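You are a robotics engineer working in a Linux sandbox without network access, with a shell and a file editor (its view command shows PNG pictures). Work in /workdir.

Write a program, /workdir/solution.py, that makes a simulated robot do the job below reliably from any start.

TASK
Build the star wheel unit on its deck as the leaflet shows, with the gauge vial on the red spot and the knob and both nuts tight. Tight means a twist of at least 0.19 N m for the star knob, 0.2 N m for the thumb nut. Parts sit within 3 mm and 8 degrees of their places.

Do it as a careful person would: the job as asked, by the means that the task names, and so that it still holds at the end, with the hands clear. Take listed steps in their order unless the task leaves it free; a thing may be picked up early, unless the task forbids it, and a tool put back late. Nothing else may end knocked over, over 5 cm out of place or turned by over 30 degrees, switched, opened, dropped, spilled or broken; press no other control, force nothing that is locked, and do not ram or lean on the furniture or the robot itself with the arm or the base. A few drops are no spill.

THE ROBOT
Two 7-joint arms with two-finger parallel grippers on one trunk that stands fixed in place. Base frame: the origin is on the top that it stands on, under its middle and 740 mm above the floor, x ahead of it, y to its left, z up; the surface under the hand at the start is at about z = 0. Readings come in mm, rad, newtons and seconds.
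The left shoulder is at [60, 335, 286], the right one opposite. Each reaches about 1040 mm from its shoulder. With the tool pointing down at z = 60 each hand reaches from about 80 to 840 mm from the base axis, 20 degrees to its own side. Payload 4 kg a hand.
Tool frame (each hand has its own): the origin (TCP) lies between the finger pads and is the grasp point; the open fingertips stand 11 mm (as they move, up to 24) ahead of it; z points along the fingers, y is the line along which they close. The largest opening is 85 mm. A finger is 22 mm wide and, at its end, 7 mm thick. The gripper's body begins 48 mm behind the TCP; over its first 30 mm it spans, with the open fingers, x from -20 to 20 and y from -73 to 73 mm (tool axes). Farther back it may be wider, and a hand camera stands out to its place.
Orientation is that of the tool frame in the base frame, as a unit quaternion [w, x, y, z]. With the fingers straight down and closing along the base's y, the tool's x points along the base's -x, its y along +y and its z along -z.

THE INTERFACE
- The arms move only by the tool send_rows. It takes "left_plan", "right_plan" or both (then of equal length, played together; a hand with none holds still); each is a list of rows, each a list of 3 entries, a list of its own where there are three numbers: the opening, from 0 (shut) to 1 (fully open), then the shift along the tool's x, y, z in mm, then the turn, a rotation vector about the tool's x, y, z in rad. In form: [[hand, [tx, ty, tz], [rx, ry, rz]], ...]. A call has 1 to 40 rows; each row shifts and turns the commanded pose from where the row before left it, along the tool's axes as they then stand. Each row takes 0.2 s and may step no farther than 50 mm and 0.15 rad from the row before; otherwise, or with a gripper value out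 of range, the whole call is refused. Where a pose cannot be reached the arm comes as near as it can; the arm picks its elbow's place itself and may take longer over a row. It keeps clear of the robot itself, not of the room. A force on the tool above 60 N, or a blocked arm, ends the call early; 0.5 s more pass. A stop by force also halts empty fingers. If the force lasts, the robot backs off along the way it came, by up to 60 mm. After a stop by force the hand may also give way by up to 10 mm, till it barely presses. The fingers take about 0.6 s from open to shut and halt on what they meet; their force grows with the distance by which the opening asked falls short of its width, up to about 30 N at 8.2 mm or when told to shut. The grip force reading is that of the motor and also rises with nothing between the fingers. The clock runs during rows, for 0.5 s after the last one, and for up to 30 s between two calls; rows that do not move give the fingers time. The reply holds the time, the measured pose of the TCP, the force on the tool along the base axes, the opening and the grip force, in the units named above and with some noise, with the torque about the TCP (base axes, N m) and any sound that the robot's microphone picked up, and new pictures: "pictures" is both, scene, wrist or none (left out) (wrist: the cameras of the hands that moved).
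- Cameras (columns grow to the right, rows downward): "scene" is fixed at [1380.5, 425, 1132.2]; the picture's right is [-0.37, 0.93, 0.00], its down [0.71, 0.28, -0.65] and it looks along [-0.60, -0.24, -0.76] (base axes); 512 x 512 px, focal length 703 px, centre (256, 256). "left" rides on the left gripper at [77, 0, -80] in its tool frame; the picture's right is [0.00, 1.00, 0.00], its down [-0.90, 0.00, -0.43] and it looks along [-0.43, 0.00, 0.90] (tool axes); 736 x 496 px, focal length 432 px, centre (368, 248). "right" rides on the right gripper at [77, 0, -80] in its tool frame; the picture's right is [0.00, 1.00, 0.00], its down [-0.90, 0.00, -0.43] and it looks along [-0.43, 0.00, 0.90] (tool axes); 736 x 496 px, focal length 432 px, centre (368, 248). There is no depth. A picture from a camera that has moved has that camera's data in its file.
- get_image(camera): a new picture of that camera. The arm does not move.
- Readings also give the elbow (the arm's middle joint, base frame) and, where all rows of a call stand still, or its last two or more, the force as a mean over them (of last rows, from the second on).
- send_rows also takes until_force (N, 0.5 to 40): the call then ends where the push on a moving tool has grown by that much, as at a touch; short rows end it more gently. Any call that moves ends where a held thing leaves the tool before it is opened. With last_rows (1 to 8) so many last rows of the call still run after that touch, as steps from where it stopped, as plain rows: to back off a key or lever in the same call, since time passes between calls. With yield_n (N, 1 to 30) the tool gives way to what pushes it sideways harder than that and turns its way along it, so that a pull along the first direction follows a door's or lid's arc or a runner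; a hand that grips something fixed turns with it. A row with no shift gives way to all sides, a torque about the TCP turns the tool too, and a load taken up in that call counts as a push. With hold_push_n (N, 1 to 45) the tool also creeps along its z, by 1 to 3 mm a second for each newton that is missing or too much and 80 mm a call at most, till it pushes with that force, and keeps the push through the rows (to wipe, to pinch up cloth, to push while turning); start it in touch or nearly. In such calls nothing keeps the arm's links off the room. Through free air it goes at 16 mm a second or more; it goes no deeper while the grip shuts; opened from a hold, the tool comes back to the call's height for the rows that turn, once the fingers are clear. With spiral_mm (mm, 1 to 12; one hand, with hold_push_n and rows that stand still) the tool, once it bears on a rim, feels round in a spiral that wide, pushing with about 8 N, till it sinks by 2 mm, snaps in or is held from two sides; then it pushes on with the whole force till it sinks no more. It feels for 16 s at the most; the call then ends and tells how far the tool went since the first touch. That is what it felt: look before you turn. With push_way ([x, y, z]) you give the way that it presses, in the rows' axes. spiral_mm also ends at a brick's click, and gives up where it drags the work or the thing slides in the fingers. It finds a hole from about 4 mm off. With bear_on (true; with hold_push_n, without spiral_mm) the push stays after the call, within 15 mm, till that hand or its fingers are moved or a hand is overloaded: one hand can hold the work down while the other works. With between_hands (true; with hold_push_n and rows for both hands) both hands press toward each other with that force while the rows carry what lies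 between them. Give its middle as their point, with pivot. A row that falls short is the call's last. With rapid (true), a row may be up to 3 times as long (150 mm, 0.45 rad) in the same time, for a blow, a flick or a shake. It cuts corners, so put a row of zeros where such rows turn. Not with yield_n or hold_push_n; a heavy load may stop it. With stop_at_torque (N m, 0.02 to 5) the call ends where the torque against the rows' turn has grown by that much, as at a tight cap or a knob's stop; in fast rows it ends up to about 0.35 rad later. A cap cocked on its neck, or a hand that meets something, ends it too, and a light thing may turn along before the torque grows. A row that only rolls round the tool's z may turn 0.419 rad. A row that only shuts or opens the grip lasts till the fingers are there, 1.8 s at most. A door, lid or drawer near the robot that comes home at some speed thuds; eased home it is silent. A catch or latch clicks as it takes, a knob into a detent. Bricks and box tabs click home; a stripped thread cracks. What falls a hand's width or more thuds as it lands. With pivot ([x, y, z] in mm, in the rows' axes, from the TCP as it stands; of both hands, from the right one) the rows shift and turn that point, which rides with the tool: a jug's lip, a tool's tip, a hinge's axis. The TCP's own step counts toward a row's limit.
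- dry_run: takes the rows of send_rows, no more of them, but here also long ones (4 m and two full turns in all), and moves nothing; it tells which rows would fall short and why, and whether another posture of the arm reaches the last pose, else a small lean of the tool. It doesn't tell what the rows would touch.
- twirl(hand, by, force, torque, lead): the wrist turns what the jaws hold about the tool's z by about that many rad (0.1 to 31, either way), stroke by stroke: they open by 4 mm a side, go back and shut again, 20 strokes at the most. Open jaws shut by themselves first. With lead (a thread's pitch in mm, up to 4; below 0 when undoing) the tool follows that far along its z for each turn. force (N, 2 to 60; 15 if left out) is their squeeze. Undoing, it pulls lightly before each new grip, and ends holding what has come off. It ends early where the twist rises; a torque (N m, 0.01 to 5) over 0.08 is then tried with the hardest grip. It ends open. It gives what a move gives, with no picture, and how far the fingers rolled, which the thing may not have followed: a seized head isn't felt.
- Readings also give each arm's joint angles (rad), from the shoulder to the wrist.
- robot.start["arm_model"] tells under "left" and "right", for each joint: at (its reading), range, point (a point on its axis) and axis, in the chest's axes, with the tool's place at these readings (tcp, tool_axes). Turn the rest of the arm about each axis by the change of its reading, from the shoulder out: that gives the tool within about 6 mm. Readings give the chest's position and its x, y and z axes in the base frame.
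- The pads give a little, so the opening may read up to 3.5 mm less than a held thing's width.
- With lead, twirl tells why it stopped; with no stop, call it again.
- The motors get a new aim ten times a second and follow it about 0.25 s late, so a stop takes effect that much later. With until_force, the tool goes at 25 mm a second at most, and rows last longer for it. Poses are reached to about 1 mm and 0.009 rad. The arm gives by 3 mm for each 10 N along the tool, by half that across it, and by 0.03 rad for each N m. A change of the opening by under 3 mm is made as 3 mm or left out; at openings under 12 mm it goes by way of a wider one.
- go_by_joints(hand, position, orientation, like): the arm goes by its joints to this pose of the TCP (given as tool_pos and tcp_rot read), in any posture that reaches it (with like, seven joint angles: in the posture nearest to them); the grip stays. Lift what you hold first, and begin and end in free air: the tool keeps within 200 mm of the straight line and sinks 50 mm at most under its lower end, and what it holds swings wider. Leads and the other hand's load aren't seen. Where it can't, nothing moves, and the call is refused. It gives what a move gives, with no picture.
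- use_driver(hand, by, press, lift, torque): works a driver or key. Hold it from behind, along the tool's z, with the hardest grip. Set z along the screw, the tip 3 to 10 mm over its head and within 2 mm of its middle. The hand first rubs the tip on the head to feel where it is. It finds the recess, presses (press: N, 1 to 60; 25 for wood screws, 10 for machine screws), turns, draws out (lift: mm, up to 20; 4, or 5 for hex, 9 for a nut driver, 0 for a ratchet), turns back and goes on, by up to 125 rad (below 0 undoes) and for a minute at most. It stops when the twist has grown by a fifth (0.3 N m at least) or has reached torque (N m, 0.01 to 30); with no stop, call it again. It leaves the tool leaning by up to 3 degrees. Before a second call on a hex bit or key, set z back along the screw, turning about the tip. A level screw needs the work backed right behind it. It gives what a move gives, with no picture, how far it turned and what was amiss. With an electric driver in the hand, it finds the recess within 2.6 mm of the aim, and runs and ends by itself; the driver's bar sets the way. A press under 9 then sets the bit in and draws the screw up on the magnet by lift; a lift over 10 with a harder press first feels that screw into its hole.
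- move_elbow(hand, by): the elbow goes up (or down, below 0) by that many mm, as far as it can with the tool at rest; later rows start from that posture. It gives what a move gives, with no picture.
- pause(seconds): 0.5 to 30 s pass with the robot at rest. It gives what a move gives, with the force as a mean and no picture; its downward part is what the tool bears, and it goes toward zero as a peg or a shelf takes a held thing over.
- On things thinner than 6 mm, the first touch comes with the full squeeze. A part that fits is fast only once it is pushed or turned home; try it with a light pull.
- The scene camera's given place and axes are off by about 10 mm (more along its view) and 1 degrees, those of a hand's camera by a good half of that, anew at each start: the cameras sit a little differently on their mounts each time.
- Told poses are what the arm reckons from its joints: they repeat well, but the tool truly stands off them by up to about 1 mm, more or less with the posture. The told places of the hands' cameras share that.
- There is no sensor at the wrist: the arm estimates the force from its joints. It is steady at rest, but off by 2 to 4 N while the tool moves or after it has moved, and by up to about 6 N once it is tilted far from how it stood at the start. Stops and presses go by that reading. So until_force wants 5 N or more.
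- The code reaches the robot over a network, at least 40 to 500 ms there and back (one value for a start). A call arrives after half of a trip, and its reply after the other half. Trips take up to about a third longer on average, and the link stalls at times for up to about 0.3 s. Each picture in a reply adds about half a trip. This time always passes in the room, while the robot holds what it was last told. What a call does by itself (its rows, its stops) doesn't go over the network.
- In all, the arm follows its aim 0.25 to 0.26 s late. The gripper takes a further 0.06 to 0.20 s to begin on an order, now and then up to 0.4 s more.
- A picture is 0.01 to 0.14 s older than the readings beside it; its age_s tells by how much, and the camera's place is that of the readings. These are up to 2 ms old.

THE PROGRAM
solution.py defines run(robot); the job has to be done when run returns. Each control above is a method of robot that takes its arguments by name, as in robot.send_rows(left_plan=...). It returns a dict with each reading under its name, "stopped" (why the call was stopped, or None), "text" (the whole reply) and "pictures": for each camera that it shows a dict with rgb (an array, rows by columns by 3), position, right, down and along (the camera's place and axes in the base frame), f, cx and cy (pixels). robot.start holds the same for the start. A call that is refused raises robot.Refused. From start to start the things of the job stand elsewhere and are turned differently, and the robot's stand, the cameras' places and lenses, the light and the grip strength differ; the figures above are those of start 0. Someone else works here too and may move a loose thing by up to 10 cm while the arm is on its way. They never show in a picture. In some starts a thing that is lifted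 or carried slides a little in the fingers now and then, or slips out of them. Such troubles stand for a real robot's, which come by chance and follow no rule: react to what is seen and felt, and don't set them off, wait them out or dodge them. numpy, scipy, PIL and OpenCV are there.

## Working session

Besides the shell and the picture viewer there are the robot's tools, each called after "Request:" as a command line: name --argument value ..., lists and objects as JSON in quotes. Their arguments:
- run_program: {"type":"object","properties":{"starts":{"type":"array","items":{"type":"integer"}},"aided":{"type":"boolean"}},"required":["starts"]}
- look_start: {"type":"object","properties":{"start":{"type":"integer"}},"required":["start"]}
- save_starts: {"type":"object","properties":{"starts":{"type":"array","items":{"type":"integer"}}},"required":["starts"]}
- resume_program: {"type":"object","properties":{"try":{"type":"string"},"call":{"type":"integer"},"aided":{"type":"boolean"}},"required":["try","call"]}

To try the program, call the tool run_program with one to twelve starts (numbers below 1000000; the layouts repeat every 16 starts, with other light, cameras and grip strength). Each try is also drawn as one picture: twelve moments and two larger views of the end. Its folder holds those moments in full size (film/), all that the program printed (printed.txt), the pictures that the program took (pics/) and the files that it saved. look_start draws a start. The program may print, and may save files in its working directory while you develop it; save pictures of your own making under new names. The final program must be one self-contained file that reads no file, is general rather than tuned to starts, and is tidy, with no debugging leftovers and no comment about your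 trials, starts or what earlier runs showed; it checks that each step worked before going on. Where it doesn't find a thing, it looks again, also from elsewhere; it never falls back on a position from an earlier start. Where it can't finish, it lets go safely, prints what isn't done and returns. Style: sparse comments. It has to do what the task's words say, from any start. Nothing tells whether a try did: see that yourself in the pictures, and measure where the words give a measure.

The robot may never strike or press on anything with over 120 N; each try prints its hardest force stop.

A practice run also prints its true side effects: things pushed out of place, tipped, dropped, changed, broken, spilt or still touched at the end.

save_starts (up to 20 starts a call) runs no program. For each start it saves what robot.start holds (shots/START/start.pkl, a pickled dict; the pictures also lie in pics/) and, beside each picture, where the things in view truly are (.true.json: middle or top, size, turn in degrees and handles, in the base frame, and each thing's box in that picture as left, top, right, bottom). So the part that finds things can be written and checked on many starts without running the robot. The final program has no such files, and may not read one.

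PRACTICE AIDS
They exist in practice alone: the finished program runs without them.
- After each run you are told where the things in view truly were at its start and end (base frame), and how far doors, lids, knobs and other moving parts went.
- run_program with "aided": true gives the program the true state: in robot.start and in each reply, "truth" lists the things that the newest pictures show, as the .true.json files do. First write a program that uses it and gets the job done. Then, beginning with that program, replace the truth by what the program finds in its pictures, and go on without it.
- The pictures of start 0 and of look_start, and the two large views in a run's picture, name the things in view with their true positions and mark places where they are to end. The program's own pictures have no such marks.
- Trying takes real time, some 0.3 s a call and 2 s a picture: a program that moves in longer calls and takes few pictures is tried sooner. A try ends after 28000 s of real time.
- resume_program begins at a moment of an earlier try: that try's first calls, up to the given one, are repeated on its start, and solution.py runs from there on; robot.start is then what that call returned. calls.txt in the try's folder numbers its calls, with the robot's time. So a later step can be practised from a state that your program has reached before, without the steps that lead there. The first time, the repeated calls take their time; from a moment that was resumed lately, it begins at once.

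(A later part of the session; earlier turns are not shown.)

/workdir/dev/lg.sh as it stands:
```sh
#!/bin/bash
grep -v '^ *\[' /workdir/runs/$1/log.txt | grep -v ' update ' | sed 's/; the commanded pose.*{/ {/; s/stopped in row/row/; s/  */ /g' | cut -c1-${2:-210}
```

Request:
run_program --starts '[48,49,51,57,62,63]' --aided true

```text
start 48: the program ran to its end; ended at 1552 s after 1076 calls; force stops 0; side effects: none; picture: runs/023_start48/film.png
truly, at the start (base frame, mm): bronze collar middle [422.0, 167.0, 5.0], turned 73.0 degrees; white star wheel middle [902.0, 132.0, 11.0], turned -136.0 degrees; black spacer middle [487.0, -104.0, 7.0], turned -53.0 degrees; blue star wheel middle [816.0, -66.0, 11.0], turned 97.0 degrees; curved guide middle [248.0, -192.0, 6.0], turned 30.0 degrees; red gauge vial middle [927.0, -84.0, 39.0], turned 123.0 degrees; clamp disc middle [185.0, 112.0, 5.0], turned 0.0 degrees; steel sleeve middle [617.0, -121.0, 11.0], turned 154.0 degrees; steel sleeve middle [299.0, 40.0, 11.0], turned 170.0 degrees; star knob middle [185.0, 9.0, 14.0], turned 163.0 degrees; thumb nut middle [487.0, 146.0, 13.0], turned 126.0 degrees; thumb nut middle [343.0, 91.0, 13.0], turned -3.0 degrees; leaflet middle [614.0, -256.0, 133.0], turned 179.0 degrees
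truly, at the end (base frame, mm): white star wheel middle [600.0, 0.0, 33.0], turned -90.0 degrees; blue star wheel middle [600.0, 0.0, 69.0], turned 179.0 degrees; curved guide middle [248.0, -192.0, 6.0], turned 30.0 degrees; red gauge vial middle [927.0, -84.0, 39.0], turned 123.0 degrees; clamp disc middle [185.0, 112.0, 5.0], turned 0.0 degrees; steel sleeve middle [652.0, -134.0, 10.0], turned 74.0 degrees; steel sleeve middle [299.0, 40.0, 11.0], turned 170.0 degrees; star knob middle [185.0, 9.0, 14.0], turned 163.0 degrees; thumb nut middle [487.0, 146.0, 13.0], turned 126.0 degrees; thumb nut middle [343.0, 91.0, 13.0], turned -3.0 degrees; leaflet middle [614.0, -256.0, 133.0], turned 179.0 degrees
Trying again: the steel sleeve slipped out of the fingers
Trying again: the steel sleeve was not found again
Trying again: the steel sleeve was not found again
Trying again: the steel sleeve was not found again
Trying again: the steel sleeve was not found again
Trying again: the steel sleeve was not found again
Trying again: the steel sleeve was not found again
Trying again: the steel sleeve was not found again
Trying again: the steel sleeve was not found again
Trying again: the steel sleeve was not found again
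solution.py", line 1584, in build
    parts = [self.fill(seats[i:]) for i in range(len(seats))]
             ~~~~~~~~~^^^^^^^^^^^
  File "solution.py", line 1576, in fill
    raise trouble
  File "solution.py", line 1565, in fill
    self.recover()
    ~~~~~~~~~~~~^^
  File "solution.py", line 1558, in recover
    self.seek(part)
    ~~~~~~~~~^^^^^^
  File "solution.py", line 1634, in g
    try: r=f(self,*a,**k)
           ~^^^^^^^^^^^^^
  File "solution.py", line 1361, in seek
    raise Trouble("the %s was not found again" % kind.name)
<run_path>.Trouble: the steel sleeve was not found again

time 1552.4 calls 1076 real 1247

start 49: the program ran to its end; ended at 1129 s after 712 calls; force stops 0; side effects: none; picture: runs/023_start49/film.png
truly, at the start (base frame, mm): bronze collar middle [510.0, 202.0, 5.0], turned -87.0 degrees; white star wheel middle [804.0, 127.0, 11.0], turned 154.0 degrees; black spacer middle [283.0, 251.0, 7.0], turned -42.0 degrees; blue star wheel middle [835.0, -46.0, 11.0], turned 174.0 degrees; curved guide middle [237.0, -125.0, 6.0], turned -173.0 degrees; red gauge vial middle [656.0, 199.0, 39.0], turned 145.0 degrees; clamp disc middle [532.0, -132.0, 5.0], turned 71.0 degrees; steel sleeve middle [560.0, 184.0, 11.0], turned 75.0 degrees; steel sleeve middle [259.0, -220.0, 11.0], turned 34.0 degrees; star knob middle [305.0, 19.0, 14.0], turned 54.0 degrees; thumb nut middle [405.0, -37.0, 13.0], turned -44.0 degrees; thumb nut middle [177.0, -18.0, 13.0], turned 76.0 degrees; leaflet middle [610.0, -290.0, 133.0], turned 179.0 degrees
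truly, at the end (base frame, mm): white star wheel middle [550.0, 0.0, 33.0], turned 180.0 degrees; blue star wheel middle [550.0, 0.0, 69.0], turned 90.0 degrees; curved guide middle [550.0, 82.0, 40.0], turned -180.0 degrees; red gauge vial middle [656.0, 199.0, 39.0], turned 145.0 degrees; clamp disc middle [532.0, -132.0, 5.0], turned 71.0 degrees; star knob middle [305.0, 19.0, 14.0], turned 54.0 degrees; thumb nut middle [450.0, 108.0, 25.0], turned -80.0 degrees; thumb nut middle [177.0, -18.0, 13.0], turned 76.0 degrees; leaflet middle [610.0, -290.0, 133.0], turned 179.0 degrees
Trying again: the thumb nut is not on its thread
Trying again: the thumb nut was not found again
Trying again: the thumb nut was not found again
Trying again: the thumb nut was not found again
Trying again: the thumb nut was missed
Trying again: the thumb nut was missed
Trying again: the thumb nut was missed
Trying again: the thumb nut was missed
Trying again: the thumb nut was missed
Trying again: the thumb nut was missed
, line 1672, in DEV_RUN
    def DEV_RUN(job): job.build()
                      ~~~~~~~~~^^
  File "solution.py", line 1584, in build
    parts = [self.fill(seats[i:]) for i in range(len(seats))]
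             ~~~~~~~~~^^^^^^^^^^^
  File "solution.py", line 1576, in fill
    raise trouble
  File "solution.py", line 1567, in fill
    self.fetch(plan)
    ~~~~~~~~~~^^^^^^
  File "solution.py", line 1634, in g
    try: r=f(self,*a,**k)
           ~^^^^^^^^^^^^^
  File "solution.py", line 1399, in fetch
    raise part.lose(part.grip_point, "was missed")
<run_path>.Trouble: the thumb nut was missed

time 1128.5 calls 712 real 907

start 51: the program ran to its end; ended at 2000 s after 1122 calls; force stops 0; side effects: none; picture: runs/023_start51/film.png
truly, at the start (base frame, mm): bronze collar middle [418.0, 202.0, 5.0], turned -160.0 degrees; white star wheel middle [677.0, 222.0, 11.0], turned -179.0 degrees; black spacer middle [495.0, 187.0, 7.0], turned -74.0 degrees; blue star wheel middle [837.0, 34.0, 11.0], turned -123.0 degrees; curved guide middle [178.0, -41.0, 6.0], turned -16.0 degrees; red gauge vial middle [664.0, -31.0, 39.0], turned -27.0 degrees; clamp disc middle [273.0, -254.0, 5.0], turned 15.0 degrees; steel sleeve middle [326.0, -78.0, 11.0], turned -109.0 degrees; steel sleeve middle [340.0, 150.0, 11.0], turned 178.0 degrees; star knob middle [215.0, 145.0, 14.0], turned -9.0 degrees; thumb nut middle [524.0, -162.0, 13.0], turned -143.0 degrees; thumb nut middle [136.0, 58.0, 13.0], turned -54.0 degrees; leaflet middle [571.0, -294.0, 133.0], turned -180.0 degrees
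truly, at the end (base frame, mm): white star wheel middle [500.0, 0.0, 33.0], turned 180.0 degrees; blue star wheel middle [500.0, 0.0, 69.0], turned 180.0 degrees; curved guide middle [500.0, 82.0, 40.0], turned 180.0 degrees; red gauge vial middle [664.0, -31.0, 39.0], turned -27.0 degrees; clamp disc middle [273.0, -254.0, 5.0], turned 15.0 degrees; star knob middle [215.0, 145.0, 14.0], turned -9.0 degrees; thumb nut middle [570.0, 116.0, 24.0], turned 107.0 degrees; thumb nut middle [428.0, 75.0, 59.0], turned -141.0 degrees; leaflet middle [571.0, -294.0, 133.0], turned -180.0 degrees
Trying again: the bronze collar is not where it was
Trying again: the thumb nut is not on its thread
Trying again: the thumb nut was not found again
Trying again: the thumb nut was not found again
Trying again: the thumb nut was not found again
Trying again: the thumb nut was not found again
Trying again: the thumb nut was not found again
Trying again: the thumb nut was not found again
Trying again: the thumb nut was not found again
Trying again: the thumb nut was not found again
Trying again: the thumb nut was not found again
e "solution.py", line 1584, in build
    parts = [self.fill(seats[i:]) for i in range(len(seats))]
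             ~~~~~~~~~^^^^^^^^^^^
  File "solution.py", line 1576, in fill
    raise trouble
  File "solution.py", line 1565, in fill
    self.recover()
    ~~~~~~~~~~~~^^
  File "solution.py", line 1558, in recover
    self.seek(part)
    ~~~~~~~~~^^^^^^
  File "solution.py", line 1634, in g
    try: r=f(self,*a,**k)
           ~^^^^^^^^^^^^^
  File "solution.py", line 1361, in seek
    raise Trouble("the %s was not found again" % kind.name)
<run_path>.Trouble: the thumb nut was not found again

time 1999.4 calls 1122 real 1605

start 57: the program ran to its end; ended at 1962 s after 1083 calls; force stops 0; side effects: star nut0 on the floor; picture: runs/023_start57/film.png
truly, at the start (base frame, mm): bronze collar middle [274.0, 125.0, 5.0], turned 132.0 degrees; white star wheel middle [706.0, 248.0, 11.0], turned -76.0 degrees; black spacer middle [373.0, 68.0, 7.0], turned -178.0 degrees; blue star wheel middle [842.0, -11.0, 11.0], turned 159.0 degrees; curved guide middle [311.0, -121.0, 6.0], turned 168.0 degrees; red gauge vial middle [979.0, -28.0, 39.0], turned -107.0 degrees; clamp disc middle [358.0, -19.0, 5.0], turned -109.0 degrees; steel sleeve middle [599.0, 216.0, 11.0], turned 12.0 degrees; steel sleeve middle [416.0, 16.0, 11.0], turned 131.0 degrees; star knob middle [268.0, 221.0, 14.0], turned 71.0 degrees; thumb nut middle [276.0, -218.0, 13.0], turned -157.0 degrees; thumb nut middle [522.0, -137.0, 13.0], turned -180.0 degrees; leaflet middle [621.0, -295.0, 133.0], turned -180.0 degrees
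truly, at the end (base frame, mm): white star wheel middle [600.0, 0.0, 33.0], turned -90.0 degrees; blue star wheel middle [600.0, 0.0, 69.0], turned -180.0 degrees; curved guide middle [600.0, 82.0, 40.0], turned -180.0 degrees; red gauge vial middle [979.0, -28.0, 39.0], turned -107.0 degrees; clamp disc middle [358.0, -19.0, 5.0], turned -109.0 degrees; star knob middle [268.0, 221.0, 14.0], turned 71.0 degrees; thumb nut middle [636.0, 608.0, -727.0], turned 1.0 degrees; thumb nut middle [522.0, -137.0, 13.0], turned -180.0 degrees; leaflet middle [621.0, -295.0, 133.0], turned -180.0 degrees
Trying again: the bronze collar is not where it was
Trying again: the thumb nut is not on its thread
Trying again: the thumb nut was not found again
Trying again: the thumb nut was not found again
Trying again: the thumb nut was not found again
Trying again: the thumb nut was not found again
Trying again: the thumb nut was not found again
Trying again: the thumb nut was not found again
Trying again: the thumb nut was not found again
Trying again: the thumb nut was not found again
Trying again: the thumb nut was not found again
e "solution.py", line 1584, in build
    parts = [self.fill(seats[i:]) for i in range(len(seats))]
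             ~~~~~~~~~^^^^^^^^^^^
  File "solution.py", line 1576, in fill
    raise trouble
  File "solution.py", line 1565, in fill
    self.recover()
    ~~~~~~~~~~~~^^
  File "solution.py", line 1558, in recover
    self.seek(part)
    ~~~~~~~~~^^^^^^
  File "solution.py", line 1634, in g
    try: r=f(self,*a,**k)
           ~^^^^^^^^^^^^^
  File "solution.py", line 1361, in seek
    raise Trouble("the %s was not found again" % kind.name)
<run_path>.Trouble: the thumb nut was not found again

time 1961.1 calls 1083 real 1499

start 62: the program ran to its end; ended at 962 s after 745 calls; force stops 0; side effects: none; picture: runs/023_start62/film.png
truly, at the start (base frame, mm): bronze collar middle [350.0, 78.0, 5.0], turned -94.0 degrees; white star wheel middle [779.0, 227.0, 11.0], turned 28.0 degrees; black spacer middle [535.0, 164.0, 7.0], turned 111.0 degrees; blue star wheel middle [966.0, 128.0, 11.0], turned -176.0 degrees; curved guide middle [209.0, -187.0, 6.0], turned 52.0 degrees; red gauge vial middle [885.0, -43.0, 39.0], turned 130.0 degrees; clamp disc middle [233.0, 234.0, 5.0], turned -5.0 degrees; steel sleeve middle [388.0, -80.0, 11.0], turned 143.0 degrees; steel sleeve middle [596.0, -113.0, 11.0], turned -39.0 degrees; star knob middle [355.0, -2.0, 14.0], turned -16.0 degrees; thumb nut middle [355.0, 145.0, 13.0], turned 43.0 degrees; thumb nut middle [146.0, 98.0, 13.0], turned 120.0 degrees; leaflet middle [609.0, -249.0, 133.0], turned 179.0 degrees
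truly, at the end (base frame, mm): white star wheel middle [600.0, 0.0, 33.0], turned 0.0 degrees; blue star wheel middle [600.0, 0.0, 69.0], turned 89.0 degrees; curved guide middle [600.0, 82.0, 40.0], turned -180.0 degrees; red gauge vial middle [885.0, -43.0, 39.0], turned 130.0 degrees; clamp disc middle [233.0, 234.0, 5.0], turned -5.0 degrees; star knob middle [355.0, -2.0, 14.0], turned -16.0 degrees; thumb nut middle [556.0, 44.0, 25.0], turned -66.0 degrees; leaflet middle [609.0, -249.0, 133.0], turned 179.0 degrees
Trying again: the steel sleeve did not go down to its place
Trying again: the thumb nut is off the wrist's axis
Trying again: the thumb nut is off the wrist's axis
Trying again: the thumb nut is off the wrist's axis
Trying again: the thumb nut is off the wrist's axis
Trying again: the thumb nut is off the wrist's axis
Trying again: the thumb nut is off the wrist's axis
Trying again: the thumb nut is off the wrist's axis
Trying again: the thumb nut is not on its thread
Trying again: no hand can take the thumb nut to its place
Trying again: no hand can take the thumb nut to its place
job): job.build()
                      ~~~~~~~~~^^
  File "solution.py", line 1584, in build
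    parts = [self.fill(seats[i:]) for i in range(len(seats))]
             ~~~~~~~~~^^^^^^^^^^^
  File "solution.py", line 1576, in fill
    raise trouble
  File "solution.py", line 1566, in fill
    plan = self.planner.choose(seats)
  File "solution.py", line 1634, in g
    try: r=f(self,*a,**k)
           ~^^^^^^^^^^^^^
  File "solution.py", line 1168, in choose
    raise Trouble("no hand can take the %s to its place" % part.kind.name)
<run_path>.Trouble: no hand can take the thumb nut to its place

time 962.0 calls 745 real 941

start 63: the program ran to its end; ended at 1557 s after 660 calls; force stops 0; side effects: none; picture: runs/023_start63/film.png
truly, at the start (base frame, mm): bronze collar middle [358.0, -130.0, 5.0], turned 117.0 degrees; white star wheel middle [230.0, 305.0, 11.0], turned 137.0 degrees; black spacer middle [478.0, -74.0, 7.0], turned 21.0 degrees; blue star wheel middle [422.0, 294.0, 11.0], turned 109.0 degrees; curved guide middle [608.0, -281.0, 6.0], turned 179.0 degrees; red gauge vial middle [398.0, 499.0, 39.0], turned -156.0 degrees; clamp disc middle [171.0, -81.0, 5.0], turned 174.0 degrees; steel sleeve middle [190.0, -237.0, 11.0], turned 20.0 degrees; steel sleeve middle [374.0, -251.0, 11.0], turned -15.0 degrees; star knob middle [271.0, -386.0, 14.0], turned 134.0 degrees; thumb nut middle [447.0, -238.0, 13.0], turned -103.0 degrees; thumb nut middle [254.0, -255.0, 13.0], turned 127.0 degrees; leaflet middle [633.0, 43.0, 133.0], turned -88.0 degrees
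truly, at the end (base frame, mm): white star wheel middle [350.0, 50.0, 33.0], turned 0.0 degrees; blue star wheel middle [350.0, 50.0, 69.0], turned 90.0 degrees; curved guide middle [268.0, 50.0, 40.0], turned -90.0 degrees; red gauge vial middle [286.0, 50.0, 51.0], turned 132.0 degrees; clamp disc middle [350.0, 49.0, 85.0], turned 168.0 degrees; steel sleeve middle [276.0, -23.0, 23.0], turned -58.0 degrees; star knob middle [350.0, 50.0, 105.0], turned -158.0 degrees; thumb nut middle [275.0, 122.0, 59.0], turned -43.0 degrees; thumb nut middle [275.0, -22.0, 59.0], turned -106.0 degrees
Trying again: the white star wheel is not where it was
Trying again: the black spacer slipped out of the fingers
Trying again: the thumb nut slipped out of the fingers
time 1557.3 calls 660 real 1285
```

```bash
cd /workdir; dev/lg.sh 023_start49 230 | sed -n '1,200p' | grep -n -A22 'choose.*thumb' | head -50; echo ------; dev/lg.sh 023_start51 230 | grep -A22 'choose.*thumb' | head -60
```

```text
59: 484.8 #298 choose -> left thumb nut head -0.03 tilt 0.00 spare 16 cost 0.56 
60- 489.1 #300 close_look left thumb nut [405.65 -35.86 13.58] 0 TRUE [405.0, -37.0, 13.0] yaw -44.0 tilt 0 -> 0.15 
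61- 491.1 #303 close_look left thumb nut [405.58 -36.14 13.57] -6 TRUE [405.0, -37.0, 13.0] yaw -44.0 tilt 0 -> 0.29 
62- 501.1 #312 fetch left thumb nut head -0.03 tilt 0.00 spare 16 cost 0.56 -> open 24.3 grip 35 f [ 1.8 -0.6 -3.6] change [0. 0. 0.] [0. 0. 0.] at [405.4 -37.26 53.94] TRUE [405.0, -36.0, 53.0] yaw -46.0 tilt 1
63- 504.6 #314 check_hold left seat[74.81 72.24 34. ] [477.58 75.73 45.57] -> open 24.3 grip 36 f [-0.1 -1. -1.5] change [-0.13 0.09 -0.04] [-0.08 0.4 0. ] at [478.55 76.14 80.51] TRUE [479.0, 78.0, 80.0] yaw -74.0 tilt 1
64- 508.2 #317 STOP send_rows row 3 (left hand): the force on the tool changed by as much as was asked {'until_force': 8}
65- 508.2 #317 lower left seat[74.81 72.24 34. ] [477.58 75.73 45.57] -> open 24.3 grip 36 f [-0.6 -0.3 1.7] change [-0.13 0.09 -0.04] [-0.08 0.4 0. ] at [478.25 76.1 71.5 ] TRUE [479.0, 78.0, 71.0] yaw -73.0 tilt 1
66- 531.6 #319 STOP twirl the grip shut on nothing {'hand': 'left', 'by': 7, 'force': 20, 'torque': 0.28, 'lead': np.float64(1.25)}
67- 531.6 #319 twirl 7 0.28 3.665 2 True
68- 535.7 #323 height_over_seat !! the thumb nut is not on its thread
69- 535.7 #323 place !! the thumb nut is not on its thread
70- 535.7 #323 seek: thumb nut [477.58 75.73 13. ] 0 TRUE [448.0, 105.0, 25.0] yaw -81.0 tilt 180
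71- 656.9 #397 seek !! the thumb nut was not found again
72- 656.9 #397 seek: thumb nut [477.58 75.73 13. ] 0 TRUE [448.0, 105.0, 25.0] yaw -81.0 tilt 180
73- 798.7 #482 seek !! the thumb nut was not found again
74- 798.7 #482 seek: thumb nut [477.58 75.73 13. ] 0 TRUE [448.0, 105.0, 25.0] yaw -81.0 tilt 180
75- 948.2 #571 seek !! the thumb nut was not found again
76- 948.2 #571 seek: thumb nut [477.58 75.73 13. ] 0 TRUE [448.0, 105.0, 25.0] yaw -81.0 tilt 180
77- 970.6 #583 seek thumb nut [449.6 103.43 25. ] 0 TRUE [448.0, 105.0, 25.0] yaw -81.0 tilt 180 -> 
78: 970.6 #583 choose -> left thumb nut head -0.79 tilt 0.00 spare 16 cost 0.04 
79- 989.2 #593 close_look left thumb nut [452.08 100.57 25. ] 0 TRUE [448.0, 105.0, 25.0] yaw -81.0 tilt 180 -> 3.78 
80- 992.3 #597 close_look left thumb nut [453.65 100.19 24.99] -14 TRUE [448.0, 105.0, 25.0] yaw -81.0 tilt 180 -> 1.62 
81- 993.5 #599 close_look left thumb nut [453.67 100.09 24.99] -16 TRUE [448.0, 105.0, 25.0] yaw -81.0 tilt 180 -> 0.10 
82-1004.4 #608 fetch !! the thumb nut was missed
83-1004.4 #608 seek: thumb nut [453.67 100.09 13. ] 0 TRUE [448.0, 105.0, 25.0] yaw -81.0 tilt 180
84-1006.5 #610 seek thumb nut [447.12 105.4 25. ] -1 TRUE [448.0, 105.0, 25.0] yaw -81.0 tilt 180 -> 
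85:1006.5 #610 choose -> left thumb nut head -0.79 tilt 0.00 spare 16 cost 0.01 
86-1009.8 #612 close_look left thumb nut [452.58 100.74 24.99] 2 TRUE [448.0, 105.0, 25.0] yaw -81.0 tilt 180 -> 7.18 
87-1011.1 #614 close_look left thumb nut [453.15 100.54 24.99] 0 TRUE [448.0, 105.0, 25.0] yaw -81.0 tilt 180 -> 0.61 
88-1025.1 #626 fetch !! the thumb nut was missed
89-1025.1 #626 seek: thumb nut [453.15 100.54 13. ] 0 TRUE [448.0, 106.0, 25.0] yaw -81.0 tilt 180
90-1030.4 #630 seek thumb nut [448.61 105.62 25. ] 0 TRUE [448.0, 106.0, 25.0] yaw -81.0 tilt 180 -> 
91:1030.4 #630 choose -> left thumb nut head -0.79 tilt 0.00 spare 16 cost 0.01 
92-1034.9 #632 close_look left thumb nut [453.05 101.3 25. ] 4 TRUE [448.0, 106.0, 25.0] yaw -81.0 tilt 180 -> 6.19 
93-1038.8 #637 close_look left thumb nut [453.32 100.83 25. ] 5 TRUE [448.0, 106.0, 25.0] yaw -81.0 tilt 180 -> 0.54 
94-1052.3 #649 fetch !! the thumb nut was missed
95-1052.3 #649 seek: thumb nut [453.32 100.83 13. ] 0 TRUE [449.0, 106.0, 25.0] yaw -81.0 tilt 180
96-1057.7 #653 seek thumb nut [449.38 106.47 25. ] -0 TRUE [449.0, 106.0, 25.0] yaw -81.0 tilt 180 -> 
97:1057.7 #653 choose -> left thumb nut head -0.78 tilt 0.00 spare 16 cost 0.01 
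98-1062.2 #655 close_look left thumb nut [454. 101.95 25. ] 24 TRUE [449.0, 106.0, 25.0] yaw -81.0 tilt 180 -> 6.46 
99-1066.1 #660 close_look left thumb nut [454.26 101.43 24.99] 24 TRUE [449.0, 106.0, 25.0] yaw -81.0 tilt 180 -> 0.58 
100-1079.9 #672 fetch !! the thumb nut was missed
101-1079.9 #672 seek: thumb nut [454.25 101.43 13. ] 0 TRUE [449.0, 107.0, 25.0] yaw -81.0 tilt 180
102-1082.0 #674 seek thumb nut [449.27 107.52 25. ] -0 TRUE [449.0, 107.0, 25.0] yaw -81.0 tilt 180 -> 
103:1082.0 #674 choose -> left thumb nut head -0.78 tilt 0.00 spare 16 cost 0.01 
104-1085.4 #676 close_look left thumb nut [454.27 102.58 25. ] -19 TRUE [449.0, 107.0, 25.0] yaw -81.0 tilt 180 -> 7.03 
105-1088.3 #680 close_look left thumb nut [454.82 102.11 25. ] 13 TRUE [449.0, 107.0, 25.0] yaw -81.0 tilt 180 -> 0.73 
106-1102.0 #692 fetch !! the thumb nut was missed
107-1102.0 #692 seek: thumb nut [454.82 102.11 13. ] 0 TRUE [450.0, 108.0, 25.0] yaw -80.0 tilt 180
108-1107.4 #696 seek thumb nut [450.42 107.49 25. ] 0 TRUE [450.0, 108.0, 25.0] yaw -80.0 tilt 180 -> 
------
 487.4 #314 choose -> left thumb nut head -0.51 tilt 0.00 spare 16 cost 0.64 
 495.1 #316 close_look left thumb nut [136.01 56.99 13.73] -0 TRUE [136.0, 58.0, 13.0] yaw -54.0 tilt 0 -> 0.39 
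 498.8 #321 close_look left thumb nut [136.16 57.38 13.74] -0 TRUE [136.0, 58.0, 13.0] yaw -54.0 tilt 0 -> 0.42 
 510.8 #333 fetch left thumb nut head -0.51 tilt 0.00 spare 16 cost 0.64 -> open 24.8 grip 41 f [-0.3 -1.4 -1.7] change [0. 0. 0.] [0. 0. 0.] at [137.79 58.28 54.03] TRUE [136.0, 58.0, 53.0] yaw -54.0 tilt 0
 515.5 #335 check_hold left seat[74.81 72.24 34. ] [427.22 73.8 45.54] -> open 24.8 grip 41 f [ 0.2 -1.6 -0.1] change [-0.02 0.08 -0.03] [ 0.09 -0.02 0. ] at [427.47 72.7 78.99] TRUE [426.0, 72.0, 78.0] yaw -55.0 tilt 0
 520.4 #340 STOP send_rows row 3 (left hand): the force on the tool changed by as much as was asked {'until_force': 8}
 520.4 #340 lower left seat[74.81 72.24 34. ] [427.22 73.8 45.54] -> open 24.8 grip 41 f [ 0.6 -1.6 0.4] change [-0.02 0.08 -0.03] [ 0.09 -0.02 0. ] at [426.47 73.33 72.09] TRUE [425.0, 73.0, 71.0] yaw -55.0 tilt 0
 543.6 #342 STOP twirl the grip shut on nothing {'hand': 'left', 'by': 7, 'force': 20, 'torque': 0.28, 'lead': np.float64(1.25)}
 543.6 #342 twirl 7 0.28 3.84 2 True
 546.1 #345 height_over_seat left thumb nut [427.22 73.8 58.54] 1 TRUE [428.0, 75.0, 66.0] yaw -115.0 tilt 0 -> 8.33 
 610.6 #347 twirl 31 0.28 16.232 6 False
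 615.0 #350 height_over_seat left thumb nut [427.22 73.8 58.54] 1 TRUE [428.0, 75.0, 63.0] yaw 36.0 tilt 0 -> 4.64 
 682.3 #355 twirl 31 0.28 16.232 6 False
 686.8 #358 height_over_seat left thumb nut [427.22 73.8 58.54] 1 TRUE [428.0, 75.0, 60.0] yaw -174.0 tilt 0 -> 1.47 
 717.2 #360 twirl 31 0.28 5.236 4 True
 720.0 #363 height_over_seat left thumb nut [427.22 73.8 58.54] 1 TRUE [428.0, 75.0, 59.0] yaw -130.0 tilt 0 -> 0.31 
 754.8 #368 twirl 6 0.5 3.665 4 True
 756.9 #371 height_over_seat left thumb nut [427.22 73.8 58.54] 1 TRUE [428.0, 75.0, 59.0] yaw -141.0 tilt 0 -> 0.44 
 769.7 #373 twirl 1.5 0.24 0.017 2 True
 771.4 #376 height_over_seat left thumb nut [427.22 73.8 58.54] 1 TRUE [428.0, 75.0, 59.0] yaw -141.0 tilt 0 -> 0.56 
 773.4 #378 tighten left thumb nut [427.22 73.8 58.54] 1 TRUE [428.0, 75.0, 59.0] yaw -141.0 tilt 0 -> 
 775.7 #381 confirm left thumb nut [427.22 73.8 58.54] 1 TRUE [428.0, 75.0, 59.0] yaw -141.0 tilt 0 -> 
 775.7 #381 choose -> left thumb nut head -0.81 tilt 0.00 spare 16 cost 0.02 
 780.0 #383 close_look left thumb nut [ 524.32 -163.53 13.73] 0 TRUE [524.0, -162.0, 13.0] yaw -143.0 tilt 0 -> 0.82 
 783.7 #388 close_look left thumb nut [ 524.4 -163.39 13.74] 0 TRUE [524.0, -162.0, 13.0] yaw -143.0 tilt 0 -> 0.16 
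 795.8 #400 fetch left thumb nut head -0.81 tilt 0.00 spare 16 cost 0.02 -> open 24.8 grip 40 f [-0.5 -0.8 -1. ] change [0. 0. 0.] [0. 0. 0.] at [ 525.01 -162.34 53.77] TRUE [524.0, -162.0, 53.0] yaw -144.0 tilt 0
 800.0 #402 check_hold left seat[ 74.81 -72.24 34. ] [571.7 73.86 45.54] -> open 24.8 grip 41 f [ 0.6 -0.5 0. ] change [-0.04 0.02 -0.02] [ 0.01 0.03 -0. ] at [571.47 73.95 79.86] TRUE [570.0, 74.0, 79.0] yaw -127.0 tilt 0
 806.2 #407 STOP send_rows row 4 (left hand): the force on the tool changed by as much as was asked {'until_force': 8}
 806.2 #407 lower left seat[ 74.81 -72.24 34. ] [571.7 73.86 45.54] -> open 24.8 grip 41 f [ 0.4 -0.1 0. ] change [-0.04 0.02 -0.02] [ 0.01 0.03 -0. ] at [571.47 73.75 71.86] TRUE [570.0, 74.0, 71.0] yaw -127.0 tilt 0
 829.5 #409 STOP twirl the grip shut on nothing {'hand': 'left', 'by': 7, 'force': 20, 'torque': 0.28, 'lead': np.float64(1.25)}
 829.5 #409 twirl 7 0.28 3.316 2 True
 833.5 #413 height_over_seat !! the thumb nut is not on its thread
 833.5 #413 place !! the thumb nut is not on its thread
 833.5 #413 seek: thumb nut [571.7 73.86 13. ] 0 TRUE [570.0, 116.0, 24.0] yaw 107.0 tilt 72
 945.8 #482 seek !! the thumb nut was not found again
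 945.8 #482 seek: thumb nut [571.7 73.86 13. ] 0 TRUE [570.0, 116.0, 24.0] yaw 107.0 tilt 72
1071.1 #555 seek !! the thumb nut was not found again
1071.1 #555 seek: thumb nut [571.7 73.86 13. ] 0 TRUE [570.0, 116.0, 24.0] yaw 107.0 tilt 72
1196.4 #629 seek !! the thumb nut was not found again
1196.4 #629 seek: thumb nut [571.7 73.86 13. ] 0 TRUE [570.0, 116.0, 24.0] yaw 107.0 tilt 72
1323.6 #705 seek !! the thumb nut was not found again
1323.6 #705 seek: thumb nut [571.7 73.86 13. ] 0 TRUE [570.0, 116.0, 24.0] yaw 107.0 tilt 72
1462.9 #792 seek !! the thumb nut was not found again
1462.9 #792 seek: thumb nut [571.7 73.86 13. ] 0 TRUE [570.0, 116.0, 24.0] yaw 107.0 tilt 72
1592.3 #871 seek !! the thumb nut was not found again
```

```bash
cd /workdir; cat dev/lib.py; dev/lg.sh 023_start57 230 | grep -A12 'choose.*thumb' | head -30; echo -----; dev/lg.sh 023_start62 230 | grep -A100 'choose.*sleeve' | cut -c1-230 | head -80
```

```text
import pickle,time,json,glob,sys
exec(''.join(open(f).read() for f in sorted(glob.glob('/workdir/src/[a-z]_*.py'))))
np.set_printoptions(precision=2,suppress=True,linewidth=170)
KN={k.name:k for k in STOCK}
def from_truth(t):
    k=KN[t['name']]; x,y,_=t['centre']; yaw=np.radians(t['yaw'])
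    if k is GUIDE: return Part(k,flat(x,y,0,yaw-PI/2)@flat(-82.5))
    return Part(k,flat(x,y,0,yaw))
def load(d):
    D=pickle.load(open(d+'/data.pkl','rb'))
    for s in D['shots']:
        if np.ndim(s['pic']['rgb'])<3: s['pic']['rgb']=cv2.imdecode(s['pic']['rgb'],1)
        a=D['arms'][s['side']]; s['view']=View(s['pic'],a['fix'],a['mount'],s['opening'])
    return D
def save(im,name='/tmp/m.png'): cv2.imwrite(name,np.clip(im,0,255).astype(np.uint8)[...,::-1])
def grid(T,n):
    T=list(T); T+=[np.zeros_like(T[0])]*(-len(T)%n)
    return np.vstack([np.hstack(T[i:i+n]) for i in range(0,len(T),n)])
def hide_fixed(v,deck,leaflet):
    v.hide(apply(deck,[(x,y,z) for x in DECK_BOX[:2] for y in DECK_BOX[2:] for z in (0,-12)]))
    for (x,y),top in [((0,0),SHAFT_TOP)]+[(s,STUD_TOP) for s in STUDS]:
        v.hide(apply(deck,np.vstack([level_edges(arc(9,count=8,centre=(x,y)),z)[:,:3] for z in (0,top)])))
    v.hide(apply(leaflet,[(x,y,z) for x,z in((0,0),(-LEAFLET_RUN,LEAFLET_TOP),(-LEAFLET_DEPTH,0)) for y in(-LEAFLET_HALF,LEAFLET_HALF)]))

def job_at(D,s):
    class Rb: start=D['start']
    job=Job(Rb); room=job.room
    for a in job.arms: a.fix=D['arms'][a.side]['fix']; a.deck=room.deck=D['arms'][a.side]['deck']
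    room.leaflet=D['leaflet']; room.ground=D.get('ground')
    room.parts=[Part(KN[n],p,fitted=f,lost=l) for n,p,f,l in s['parts']]
    return job
def overlay(v,items,scale=1,mask=True):
    im=np.asarray(v.image).copy()
    if mask: im[v.open==0]*=.6
    im=cv2.resize(im,None,fx=scale,fy=scale)
    for kind,pose,col in items:
        e=visible_edges(kind,pose,v.eye)
        for p in (v.project(apply(pose,e[:,:3]))+.5)*scale-.5: cv2.circle(im,(int(round(p[0])),int(round(p[1]))),1,col,-1)
    return im
 529.3 #311 choose -> left thumb nut head -1.19 tilt 0.00 spare 16 cost 0.00 
 535.9 #313 close_look left thumb nut [ 276.88 -218.76 13.2 ] 0 TRUE [276.0, -218.0, 13.0] yaw -157.0 tilt 0 -> 1.12 
 538.7 #316 close_look left thumb nut [ 277.17 -218.86 13.21] 0 TRUE [276.0, -218.0, 13.0] yaw -157.0 tilt 0 -> 0.31 
 553.9 #328 fetch left thumb nut head -1.19 tilt 0.00 spare 16 cost 0.00 -> open 24.7 grip 42 f [ 0.5 -0.1 -1.4] change [0. 0. 0.] [0. 0. 0.] at [ 275.19 -218.74 53.41] TRUE [276.0, -218.0, 53.0] yaw -157.0 tilt 0
 559.1 #330 check_hold left seat[74.81 72.24 34. ] [528.93 75.4 45.12] -> open 24.7 grip 42 f [-0.1 0.5 0.3] change [-0.01 -0.01 -0. ] [-0.06 0.04 0. ] at [528.2 76.24 79.51] TRUE [528.0, 78.0, 79.0] yaw -118.0 tilt 0
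 565.6 #335 STOP send_rows row 3 (left hand): the force on the tool changed by as much as was asked {'until_force': 8}
 565.6 #335 lower left seat[74.81 72.24 34. ] [528.93 75.4 45.12] -> open 24.7 grip 42 f [0.1 0.8 0.7] change [-0.01 -0.01 -0. ] [-0.06 0.04 0. ] at [529.34 75.69 71.5 ] TRUE [530.0, 77.0, 71.0] yaw -119.0 tilt 0
 589.2 #337 STOP twirl the grip shut on nothing {'hand': 'left', 'by': 7, 'force': 20, 'torque': 0.28, 'lead': np.float64(1.25)}
 589.2 #337 SOUND ['heard: thud, thud']
 589.2 #337 twirl 7 0.28 3.491 2 True
 594.2 #341 height_over_seat !! the thumb nut is not on its thread
 594.2 #341 place !! the thumb nut is not on its thread
 594.2 #341 seek: thumb nut [528.93 75.4 13. ] 0 TRUE [522.0, -137.0, 13.0] yaw -180.0 tilt 0
-----
 319.1 #191 choose -> left steel sleeve head 1.40 tilt 0.00 spare 16 cost 0.55 
 337.4 #199 close_look left steel sleeve [ 597.34 -114.68 7.31] 0 TRUE [596.0, -113.0, 11.0] yaw -39.0 tilt 0 -> 0.61 
 341.2 #204 close_look left steel sleeve [ 597.15 -114.96 7.36] 0 TRUE [596.0, -113.0, 11.0] yaw -39.0 tilt 0 -> 0.34 
 352.0 #214 fetch left steel sleeve head 1.40 tilt 0.00 spare 16 cost 0.55 -> open 19.9 grip 41 f [-1.1 0.6 -1.9] change [0. 0. 0.] [0. 0. 0.] at [ 596.67 -116.53 47.03] TRUE [597.0, -113.0, 51.0] yaw -38.0 tilt 0
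 357.8 #216 check_hold left seat[74.81 72.24 0. ] [529.15 74.38 11.37] -> open 19.9 grip 41 f [-0.4 1.8 -0.7] change [ 0.01 -0.07 -0. ] [-0.03 0.01 0. ] at [529.77 74.22 79.24] TRUE [532.0, 72.0, 83.0] yaw -149.0 tilt 1
 363.1 #221 STOP send_rows row 5 (left hand): the force on the tool changed by as much as was asked {'until_force': 8}
 364.3 #222 STOP send_rows row 3 (left hand): the force on the tool changed by as much as was asked {'until_force': 8}
 365.2 #224 check_hold left seat[74.81 72.24 0. ] [529.15 74.38 11.37] -> open 19.9 grip 41 f [ 0.9 2.5 -1. ] change [-0. -0.3 -0.07] [-1.03 0.19 0. ] at [528.97 73.9 69.16] TRUE [531.0, 72.0, 73.0] yaw -149.0 tilt 1
 370.5 #229 STOP send_rows row 4 (left hand): the force on the tool changed by as much as was asked {'until_force': 8}
 371.7 #230 STOP send_rows row 3 (left hand): the force on the tool changed by as much as was asked {'until_force': 8}
 372.6 #232 check_hold left seat[74.81 72.24 0. ] [529.15 74.38 11.37] -> open 19.9 grip 41 f [ 0.1 1.1 -0.3] change [ 0. -0.43 -0.13] [-1.72 0.33 0. ] at [528.78 73.78 69.66] TRUE [531.0, 72.0, 74.0] yaw -149.0 tilt 1
 377.9 #237 STOP send_rows row 4 (left hand): the force on the tool changed by as much as was asked {'until_force': 8}
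 379.1 #238 STOP send_rows row 3 (left hand): the force on the tool changed by as much as was asked {'until_force': 8}
 380.0 #240 check_hold left seat[74.81 72.24 0. ] [529.15 74.38 11.37] -> open 19.9 grip 42 f [-0.3 0. 0.6] change [-0.02 -0.59 -0.16] [-2.42 0.43 0. ] at [529.75 75.33 69.1 ] TRUE [532.0, 74.0, 73.0] yaw -149.0 tilt 0
 385.1 #245 STOP send_rows row 4 (left hand): the force on the tool changed by as much as was asked {'until_force': 8}
 386.3 #246 STOP send_rows row 3 (left hand): the force on the tool changed by as much as was asked {'until_force': 8}
 387.2 #248 check_hold left seat[74.81 72.24 0. ] [529.15 74.38 11.37] -> open 19.9 grip 40 f [0.5 1.8 0. ] change [ 0.01 -0.54 -0.25] [-2.54 0.45 0. ] at [529.8 73.86 68.91] TRUE [532.0, 72.0, 73.0] yaw -149.0 tilt 1
 392.3 #253 STOP send_rows row 4 (left hand): the force on the tool changed by as much as was asked {'until_force': 8}
 393.6 #254 STOP send_rows row 3 (left hand): the force on the tool changed by as much as was asked {'until_force': 8}
 394.4 #256 check_hold left seat[74.81 72.24 0. ] [529.15 74.38 11.37] -> open 19.9 grip 41 f [ 0.3 1.7 -0.8] change [-0.02 -0.54 -0.27] [-2.58 0.46 0. ] at [528.21 74.74 67.98] TRUE [530.0, 73.0, 72.0] yaw -149.0 tilt 0
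 399.5 #261 STOP send_rows row 4 (left hand): the force on the tool changed by as much as was asked {'until_force': 8}
 400.7 #262 STOP send_rows row 3 (left hand): the force on the tool changed by as much as was asked {'until_force': 8}
 401.6 #264 check_hold left seat[74.81 72.24 0. ] [529.15 74.38 11.37] -> open 19.9 grip 41 f [ 0.7 1.2 -0.6] change [-0.05 -0.67 -0.3 ] [-3.12 0.56 0. ] at [530.61 72.98 68.56] TRUE [533.0, 71.0, 73.0] yaw -149.0 tilt 1
 406.9 #269 STOP send_rows row 4 (left hand): the force on the tool changed by as much as was asked {'until_force': 8}
 408.2 #270 STOP send_rows row 3 (left hand): the force on the tool changed by as much as was asked {'until_force': 8}
 409.1 #272 check_hold left seat[74.81 72.24 0. ] [529.15 74.38 11.37] -> open 19.9 grip 41 f [ 0.1 -0.1 -1.2] change [-0.09 -0.99 -0.3 ] [-4.57 0.81 0. ] at [528.94 75.03 68.42] TRUE [531.0, 73.0, 73.0] yaw -149.0 tilt 2
 414.2 #277 STOP send_rows row 4 (left hand): the force on the tool changed by as much as was asked {'until_force': 8}
 415.4 #278 STOP send_rows row 3 (left hand): the force on the tool changed by as much as was asked {'until_force': 8}
 416.3 #280 check_hold left seat[74.81 72.24 0. ] [529.15 74.38 11.37] -> open 19.9 grip 41 f [-0.2 0.8 -2.3] change [-0.13 -0.98 -0.35] [-4.61 0.8 0. ] at [531.23 74.77 68.87] TRUE [533.0, 73.0, 73.0] yaw -149.0 tilt 1
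 419.9 #283 STOP send_rows row 4 (left hand): the force on the tool changed by as much as was asked {'until_force': 8}
 421.7 #284 STOP send_rows row 6 (left hand): the force on the tool changed by as much as was asked {'until_force': 8}
 422.6 #286 check_hold left seat[74.81 72.24 0. ] [529.15 74.38 11.37] -> open 19.9 grip 41 f [-0.8 4.5 -0.5] change [-0.06 -1.01 -0.34] [-4.63 0.73 0. ] at [526.76 75.25 53.58] TRUE [529.0, 73.0, 58.0] yaw -148.0 tilt 0
 427.5 #291 STOP send_rows row 3 (left hand): the force on the tool changed by as much as was asked {'until_force': 8}
 428.8 #292 STOP send_rows row 4 (left hand): the force on the tool changed by as much as was asked {'until_force': 8}
 429.7 #294 check_hold left seat[74.81 72.24 0. ] [529.15 74.38 11.37] -> open 19.9 grip 41 f [-0.5 3.4 0.7] change [-0.07 -1.1 -0.28] [-4.63 0.69 0.01] at [527.01 75.26 54.43] TRUE [529.0, 74.0, 59.0] yaw -149.0 tilt 1
 434.7 #299 STOP send_rows row 3 (left hand): the force on the tool changed by as much as was asked {'until_force': 8}
 435.9 #300 STOP send_rows row 3 (left hand): the force on the tool changed by as much as was asked {'until_force': 8}
 436.8 #302 check_hold left seat[74.81 72.24 0. ] [529.15 74.38 11.37] -> open 19.9 grip 41 f [0.9 1.4 0.2] change [-0.05 -1.13 -0.28] [-4.65 0.65 0.01] at [527.53 76.26 53.63] TRUE [529.0, 75.0, 58.0] yaw -150.0 tilt 1
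 441.8 #307 STOP send_rows row 3 (left hand): the force on the tool changed by as much as was asked {'until_force': 8}
 443.1 #308 STOP send_rows row 3 (left hand): the force on the tool changed by as much as was asked {'until_force': 8}
 444.0 #310 check_hold left seat[74.81 72.24 0. ] [529.15 74.38 11.37] -> open 19.9 grip 41 f [-0.8 1.8 0. ] change [-1.18 -8.12 -2.41] [-3.84 0.58 0.01] at [525.63 76.88 50.81] TRUE [529.0, 74.0, 58.0] yaw -150.0 tilt 1
 449.3 #315 STOP send_rows row 4 (left hand): the force on the tool changed by as much as was asked {'until_force': 8}
 450.5 #316 STOP send_rows row 3 (left hand): the force on the tool changed by as much as was asked {'until_force': 8}
 451.4 #318 check_hold left seat[74.81 72.24 0. ] [529.15 74.38 11.37] -> open 19.9 grip 41 f [ 0.3 0.1 -0.6] change [-1.2 -8.11 -2.4 ] [-3.82 0.62 0. ] at [525.21 76.27 51.29] TRUE [529.0, 74.0, 59.0] yaw -150.0 tilt 2
 453.9 #319 lower !! the steel sleeve did not go down to its place
 453.9 #319 place !! the steel sleeve did not go down to its place
 453.9 #319 put_aside: left
 456.9 #321 check_hold left seat[220. 0. -12.] [601.52 219.51 -0.63] -> open 19.9 grip 40 f [-0.6 1.4 -0.7] change [-1.2 -8.1 -2.43] [-3.84 0.64 0. ] at [601.21 220.28 35.38] TRUE [606.0, 218.0, 43.0] yaw -135.0 tilt 1
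 462.6 #326 lower left seat[220. 0. -12.] [601.52 219.51 -0.63] -> open 19.9 grip 41 f [-0.5 1.8 -0.4] change [-1.2 -8.1 -2.43] [-3.84 0.64 0. ] at [601.31 219.98 7.28] TRUE [606.0, 218.0, 15.0] yaw -135.0 tilt 1
 465.9 #329 put_aside left -> 
 465.9 #329 choose -> left steel sleeve head -0.20 tilt 0.00 spare 16 cost 0.00 
 470.4 #331 close_look left steel sleeve [607.02 218.25 10.36] 1 TRUE [605.0, 219.0, 11.0] yaw -134.0 tilt 0 -> 5.63 
 472.5 #334 close_look left steel sleeve [607.02 218.52 10.36] 1 TRUE [605.0, 219.0, 11.0] yaw -134.0 tilt 0 -> 0.27 
 479.6 #340 fetch left steel sleeve head -0.20 tilt 0.00 spare 16 cost 0.00 -> open 19.9 grip 41 f [ 0.1 0.6 -0.6] change [0. 0. 0.] [0. 0. 0.] at [604.88 219.37 50.63] TRUE [605.0, 219.0, 51.0] yaw -134.0 tilt 0
 482.9 #342 check_hold left seat[74.81 72.24 0. ] [529.15 74.38 11.37] -> open 19.9 grip 41 f [-0.7 1.9 0.2] change [-0.03 0. -0.01] [0.01 0.05 0. ] at [529.32 73.94 77.74] TRUE [530.0, 73.0, 78.0] yaw -153.0 tilt 1
 488.8 #347 STOP send_rows row 7 (left hand): the force on the tool changed by as much as was asked {'until_force': 8}
 490.0 #348 STOP send_rows row 3 (left hand): the force on the tool changed by as much as was asked {'until_force': 8}
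 490.8 #350 check_hold left seat[74.81 72.24 0. ] [529.15 74.38 11.37] -> open 19.9 grip 41 f [ 0.7 2.9 -1.4] change [-0.18 -0.02 -0.04] [0.07 0.59 0. ] at [529.23 74.43 58.3 ] TRUE [529.0, 74.0, 59.0] yaw -153.0 tilt 1
 495.8 #355 STOP send_rows row 3 (left hand): the force on the tool changed by as much as was asked {'until_force': 8}
 497.0 #356 STOP send_rows row 3 (left hand): the force on the tool changed by as much as was asked {'until_force': 8}
 497.9 #358 check_hold left seat[74.81 72.24 0. ] [529.15 74.38 11.37] -> open 19.9 grip 41 f [ 0.4 1.2 -1.8] change [-0.69 0.13 -0.05] [ 0.54 2.72 -0. ] at [528.98 74.33 57.96] TRUE [529.0, 74.0, 59.0] yaw -153.0 tilt 3
 504.2 #363 lower left seat[74.81 72.24 0. ] [529.15 74.38 11.37] -> open 19.9 grip 40 f [-0.9 2.6 5.3] change [-0.69 0.13 -0.05] [ 0.54 2.72 -0. ] at [527.86 74.87 22.38] TRUE [528.0, 74.0, 23.0] yaw -153.0 tilt 0
 508.3 #367 confirm left steel sleeve [529.15 74.38 22.37] -17 TRUE [528.0, 75.0, 23.0] yaw -153.0 tilt 0 -> 
 508.3 #367 choose -> left steel sleeve head -0.90 tilt 0.00 spare 16 cost 0.04 
 512.1 #369 close_look left steel sleeve [389.11 -80.74 10.49] 20 TRUE [388.0, -80.0, 11.0] yaw 143.0 tilt 0 -> 1.67 
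 514.1 #372 close_look left steel sleeve [388.97 -80.96 10.5 ] 0 TRUE [388.0, -80.0, 11.0] yaw 143.0 tilt 0 -> 0.26 
 524.0 #381 fetch left steel sleeve head -0.90 tilt 0.00 spare 16 cost 0.04 -> open 19.9 grip 41 f [ 1.1 0.9 -2.3] change [0. 0. 0.] [0. 0. 0.] at [388.32 -79.41 51.21] TRUE [388.0, -80.0, 52.0] yaw 143.0 tilt 0
 529.3 #383 check_hold left seat[ 74.81 -72.24 0. ] [673.64 74.26 11.37] -> open 19.9 grip 41 f [ 0.6 0.6 -0.4] change [-0.04 0.04 0.02] [0.01 0.06 0. ] at [674.02 74.11 78.54] TRUE [674.0, 74.0, 79.0] yaw -151.0 tilt 0
 535.3 #388 STOP send_rows row 8 (left hand): the force on the tool changed by as much as was asked {'until_force': 8}
 536.5 #389 STOP send_rows row 3 (left hand): the force on the tool changed by as much as was asked {'until_force': 8}
 537.4 #391 check_hold left seat[ 74.81 -72.24 0. ] [673.64 74.26 11.37] -> open 19.9 grip 41 f [-1.3 2.4 -2.1] change [-0.25 0.27 0.01] [ 1.01 0.88 -0. ] at [673.51 74.56 57.32] TRUE [674.0, 74.0, 58.0] yaw -150.0 tilt 1
 542.4 #396 STOP send_rows row 4 (left hand): the force on the tool changed by as much as was asked {'until_force': 8}
 543.7 #397 STOP send_rows row 3 (left hand): the force on the tool changed by as much as was asked {'until_force': 8}
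 544.5 #399 check_hold left seat[ 74.81 -72.24 0. ] [673.64 74.26 11.37] -> open 19.9 grip 41 f [-4.3 1.3 -2.2] change [-0.45 0.49 0.03] [ 1.9 1.59 -0. ] at [673.53 74.98 57.3 ] TRUE [674.0, 75.0, 58.0] yaw -151.0 tilt 2
 549.7 #404 STOP send_rows row 4 (left hand): the force on the tool changed by as much as was asked {'until_force': 8}
 551.0 #405 STOP send_rows row 3 (left hand): the force on the tool changed by as much as was asked {'until_force': 8}
 551.9 #407 check_hold left seat[ 74.81 -72.24 0. ] [673.64 74.26 11.37] -> open 19.9 grip 40 f [-0.5 0.8 -0.7] change [-0.48 0.51 0.04] [ 1.94 1.61 -0. ] at [673.57 74.16 58.58] TRUE [674.0, 74.0, 59.0] yaw -151.0 tilt 1
 558.2 #412 lower left seat[ 74.81 -72.24 0. ] [673.64 74.26 11.37] -> open 19.9 grip 41 f [-0.2 2.5 3.2] change [-0.48 0.51 0.04] [ 1.94 1.61 -0. ] at [672.33 75. 22.47] TRUE [673.0, 75.0, 23.0] yaw -151.0 tilt 0
 562.4 #416 confirm left steel sleeve [673.64 74.26 22.37] 67 TRUE [672.0, 75.0, 23.0] yaw -151.0 tilt 0 -> 
 562.4 #416 choose -> left curved guide head -2.24 tilt 0.26 spare 16 cost 0.66 
```

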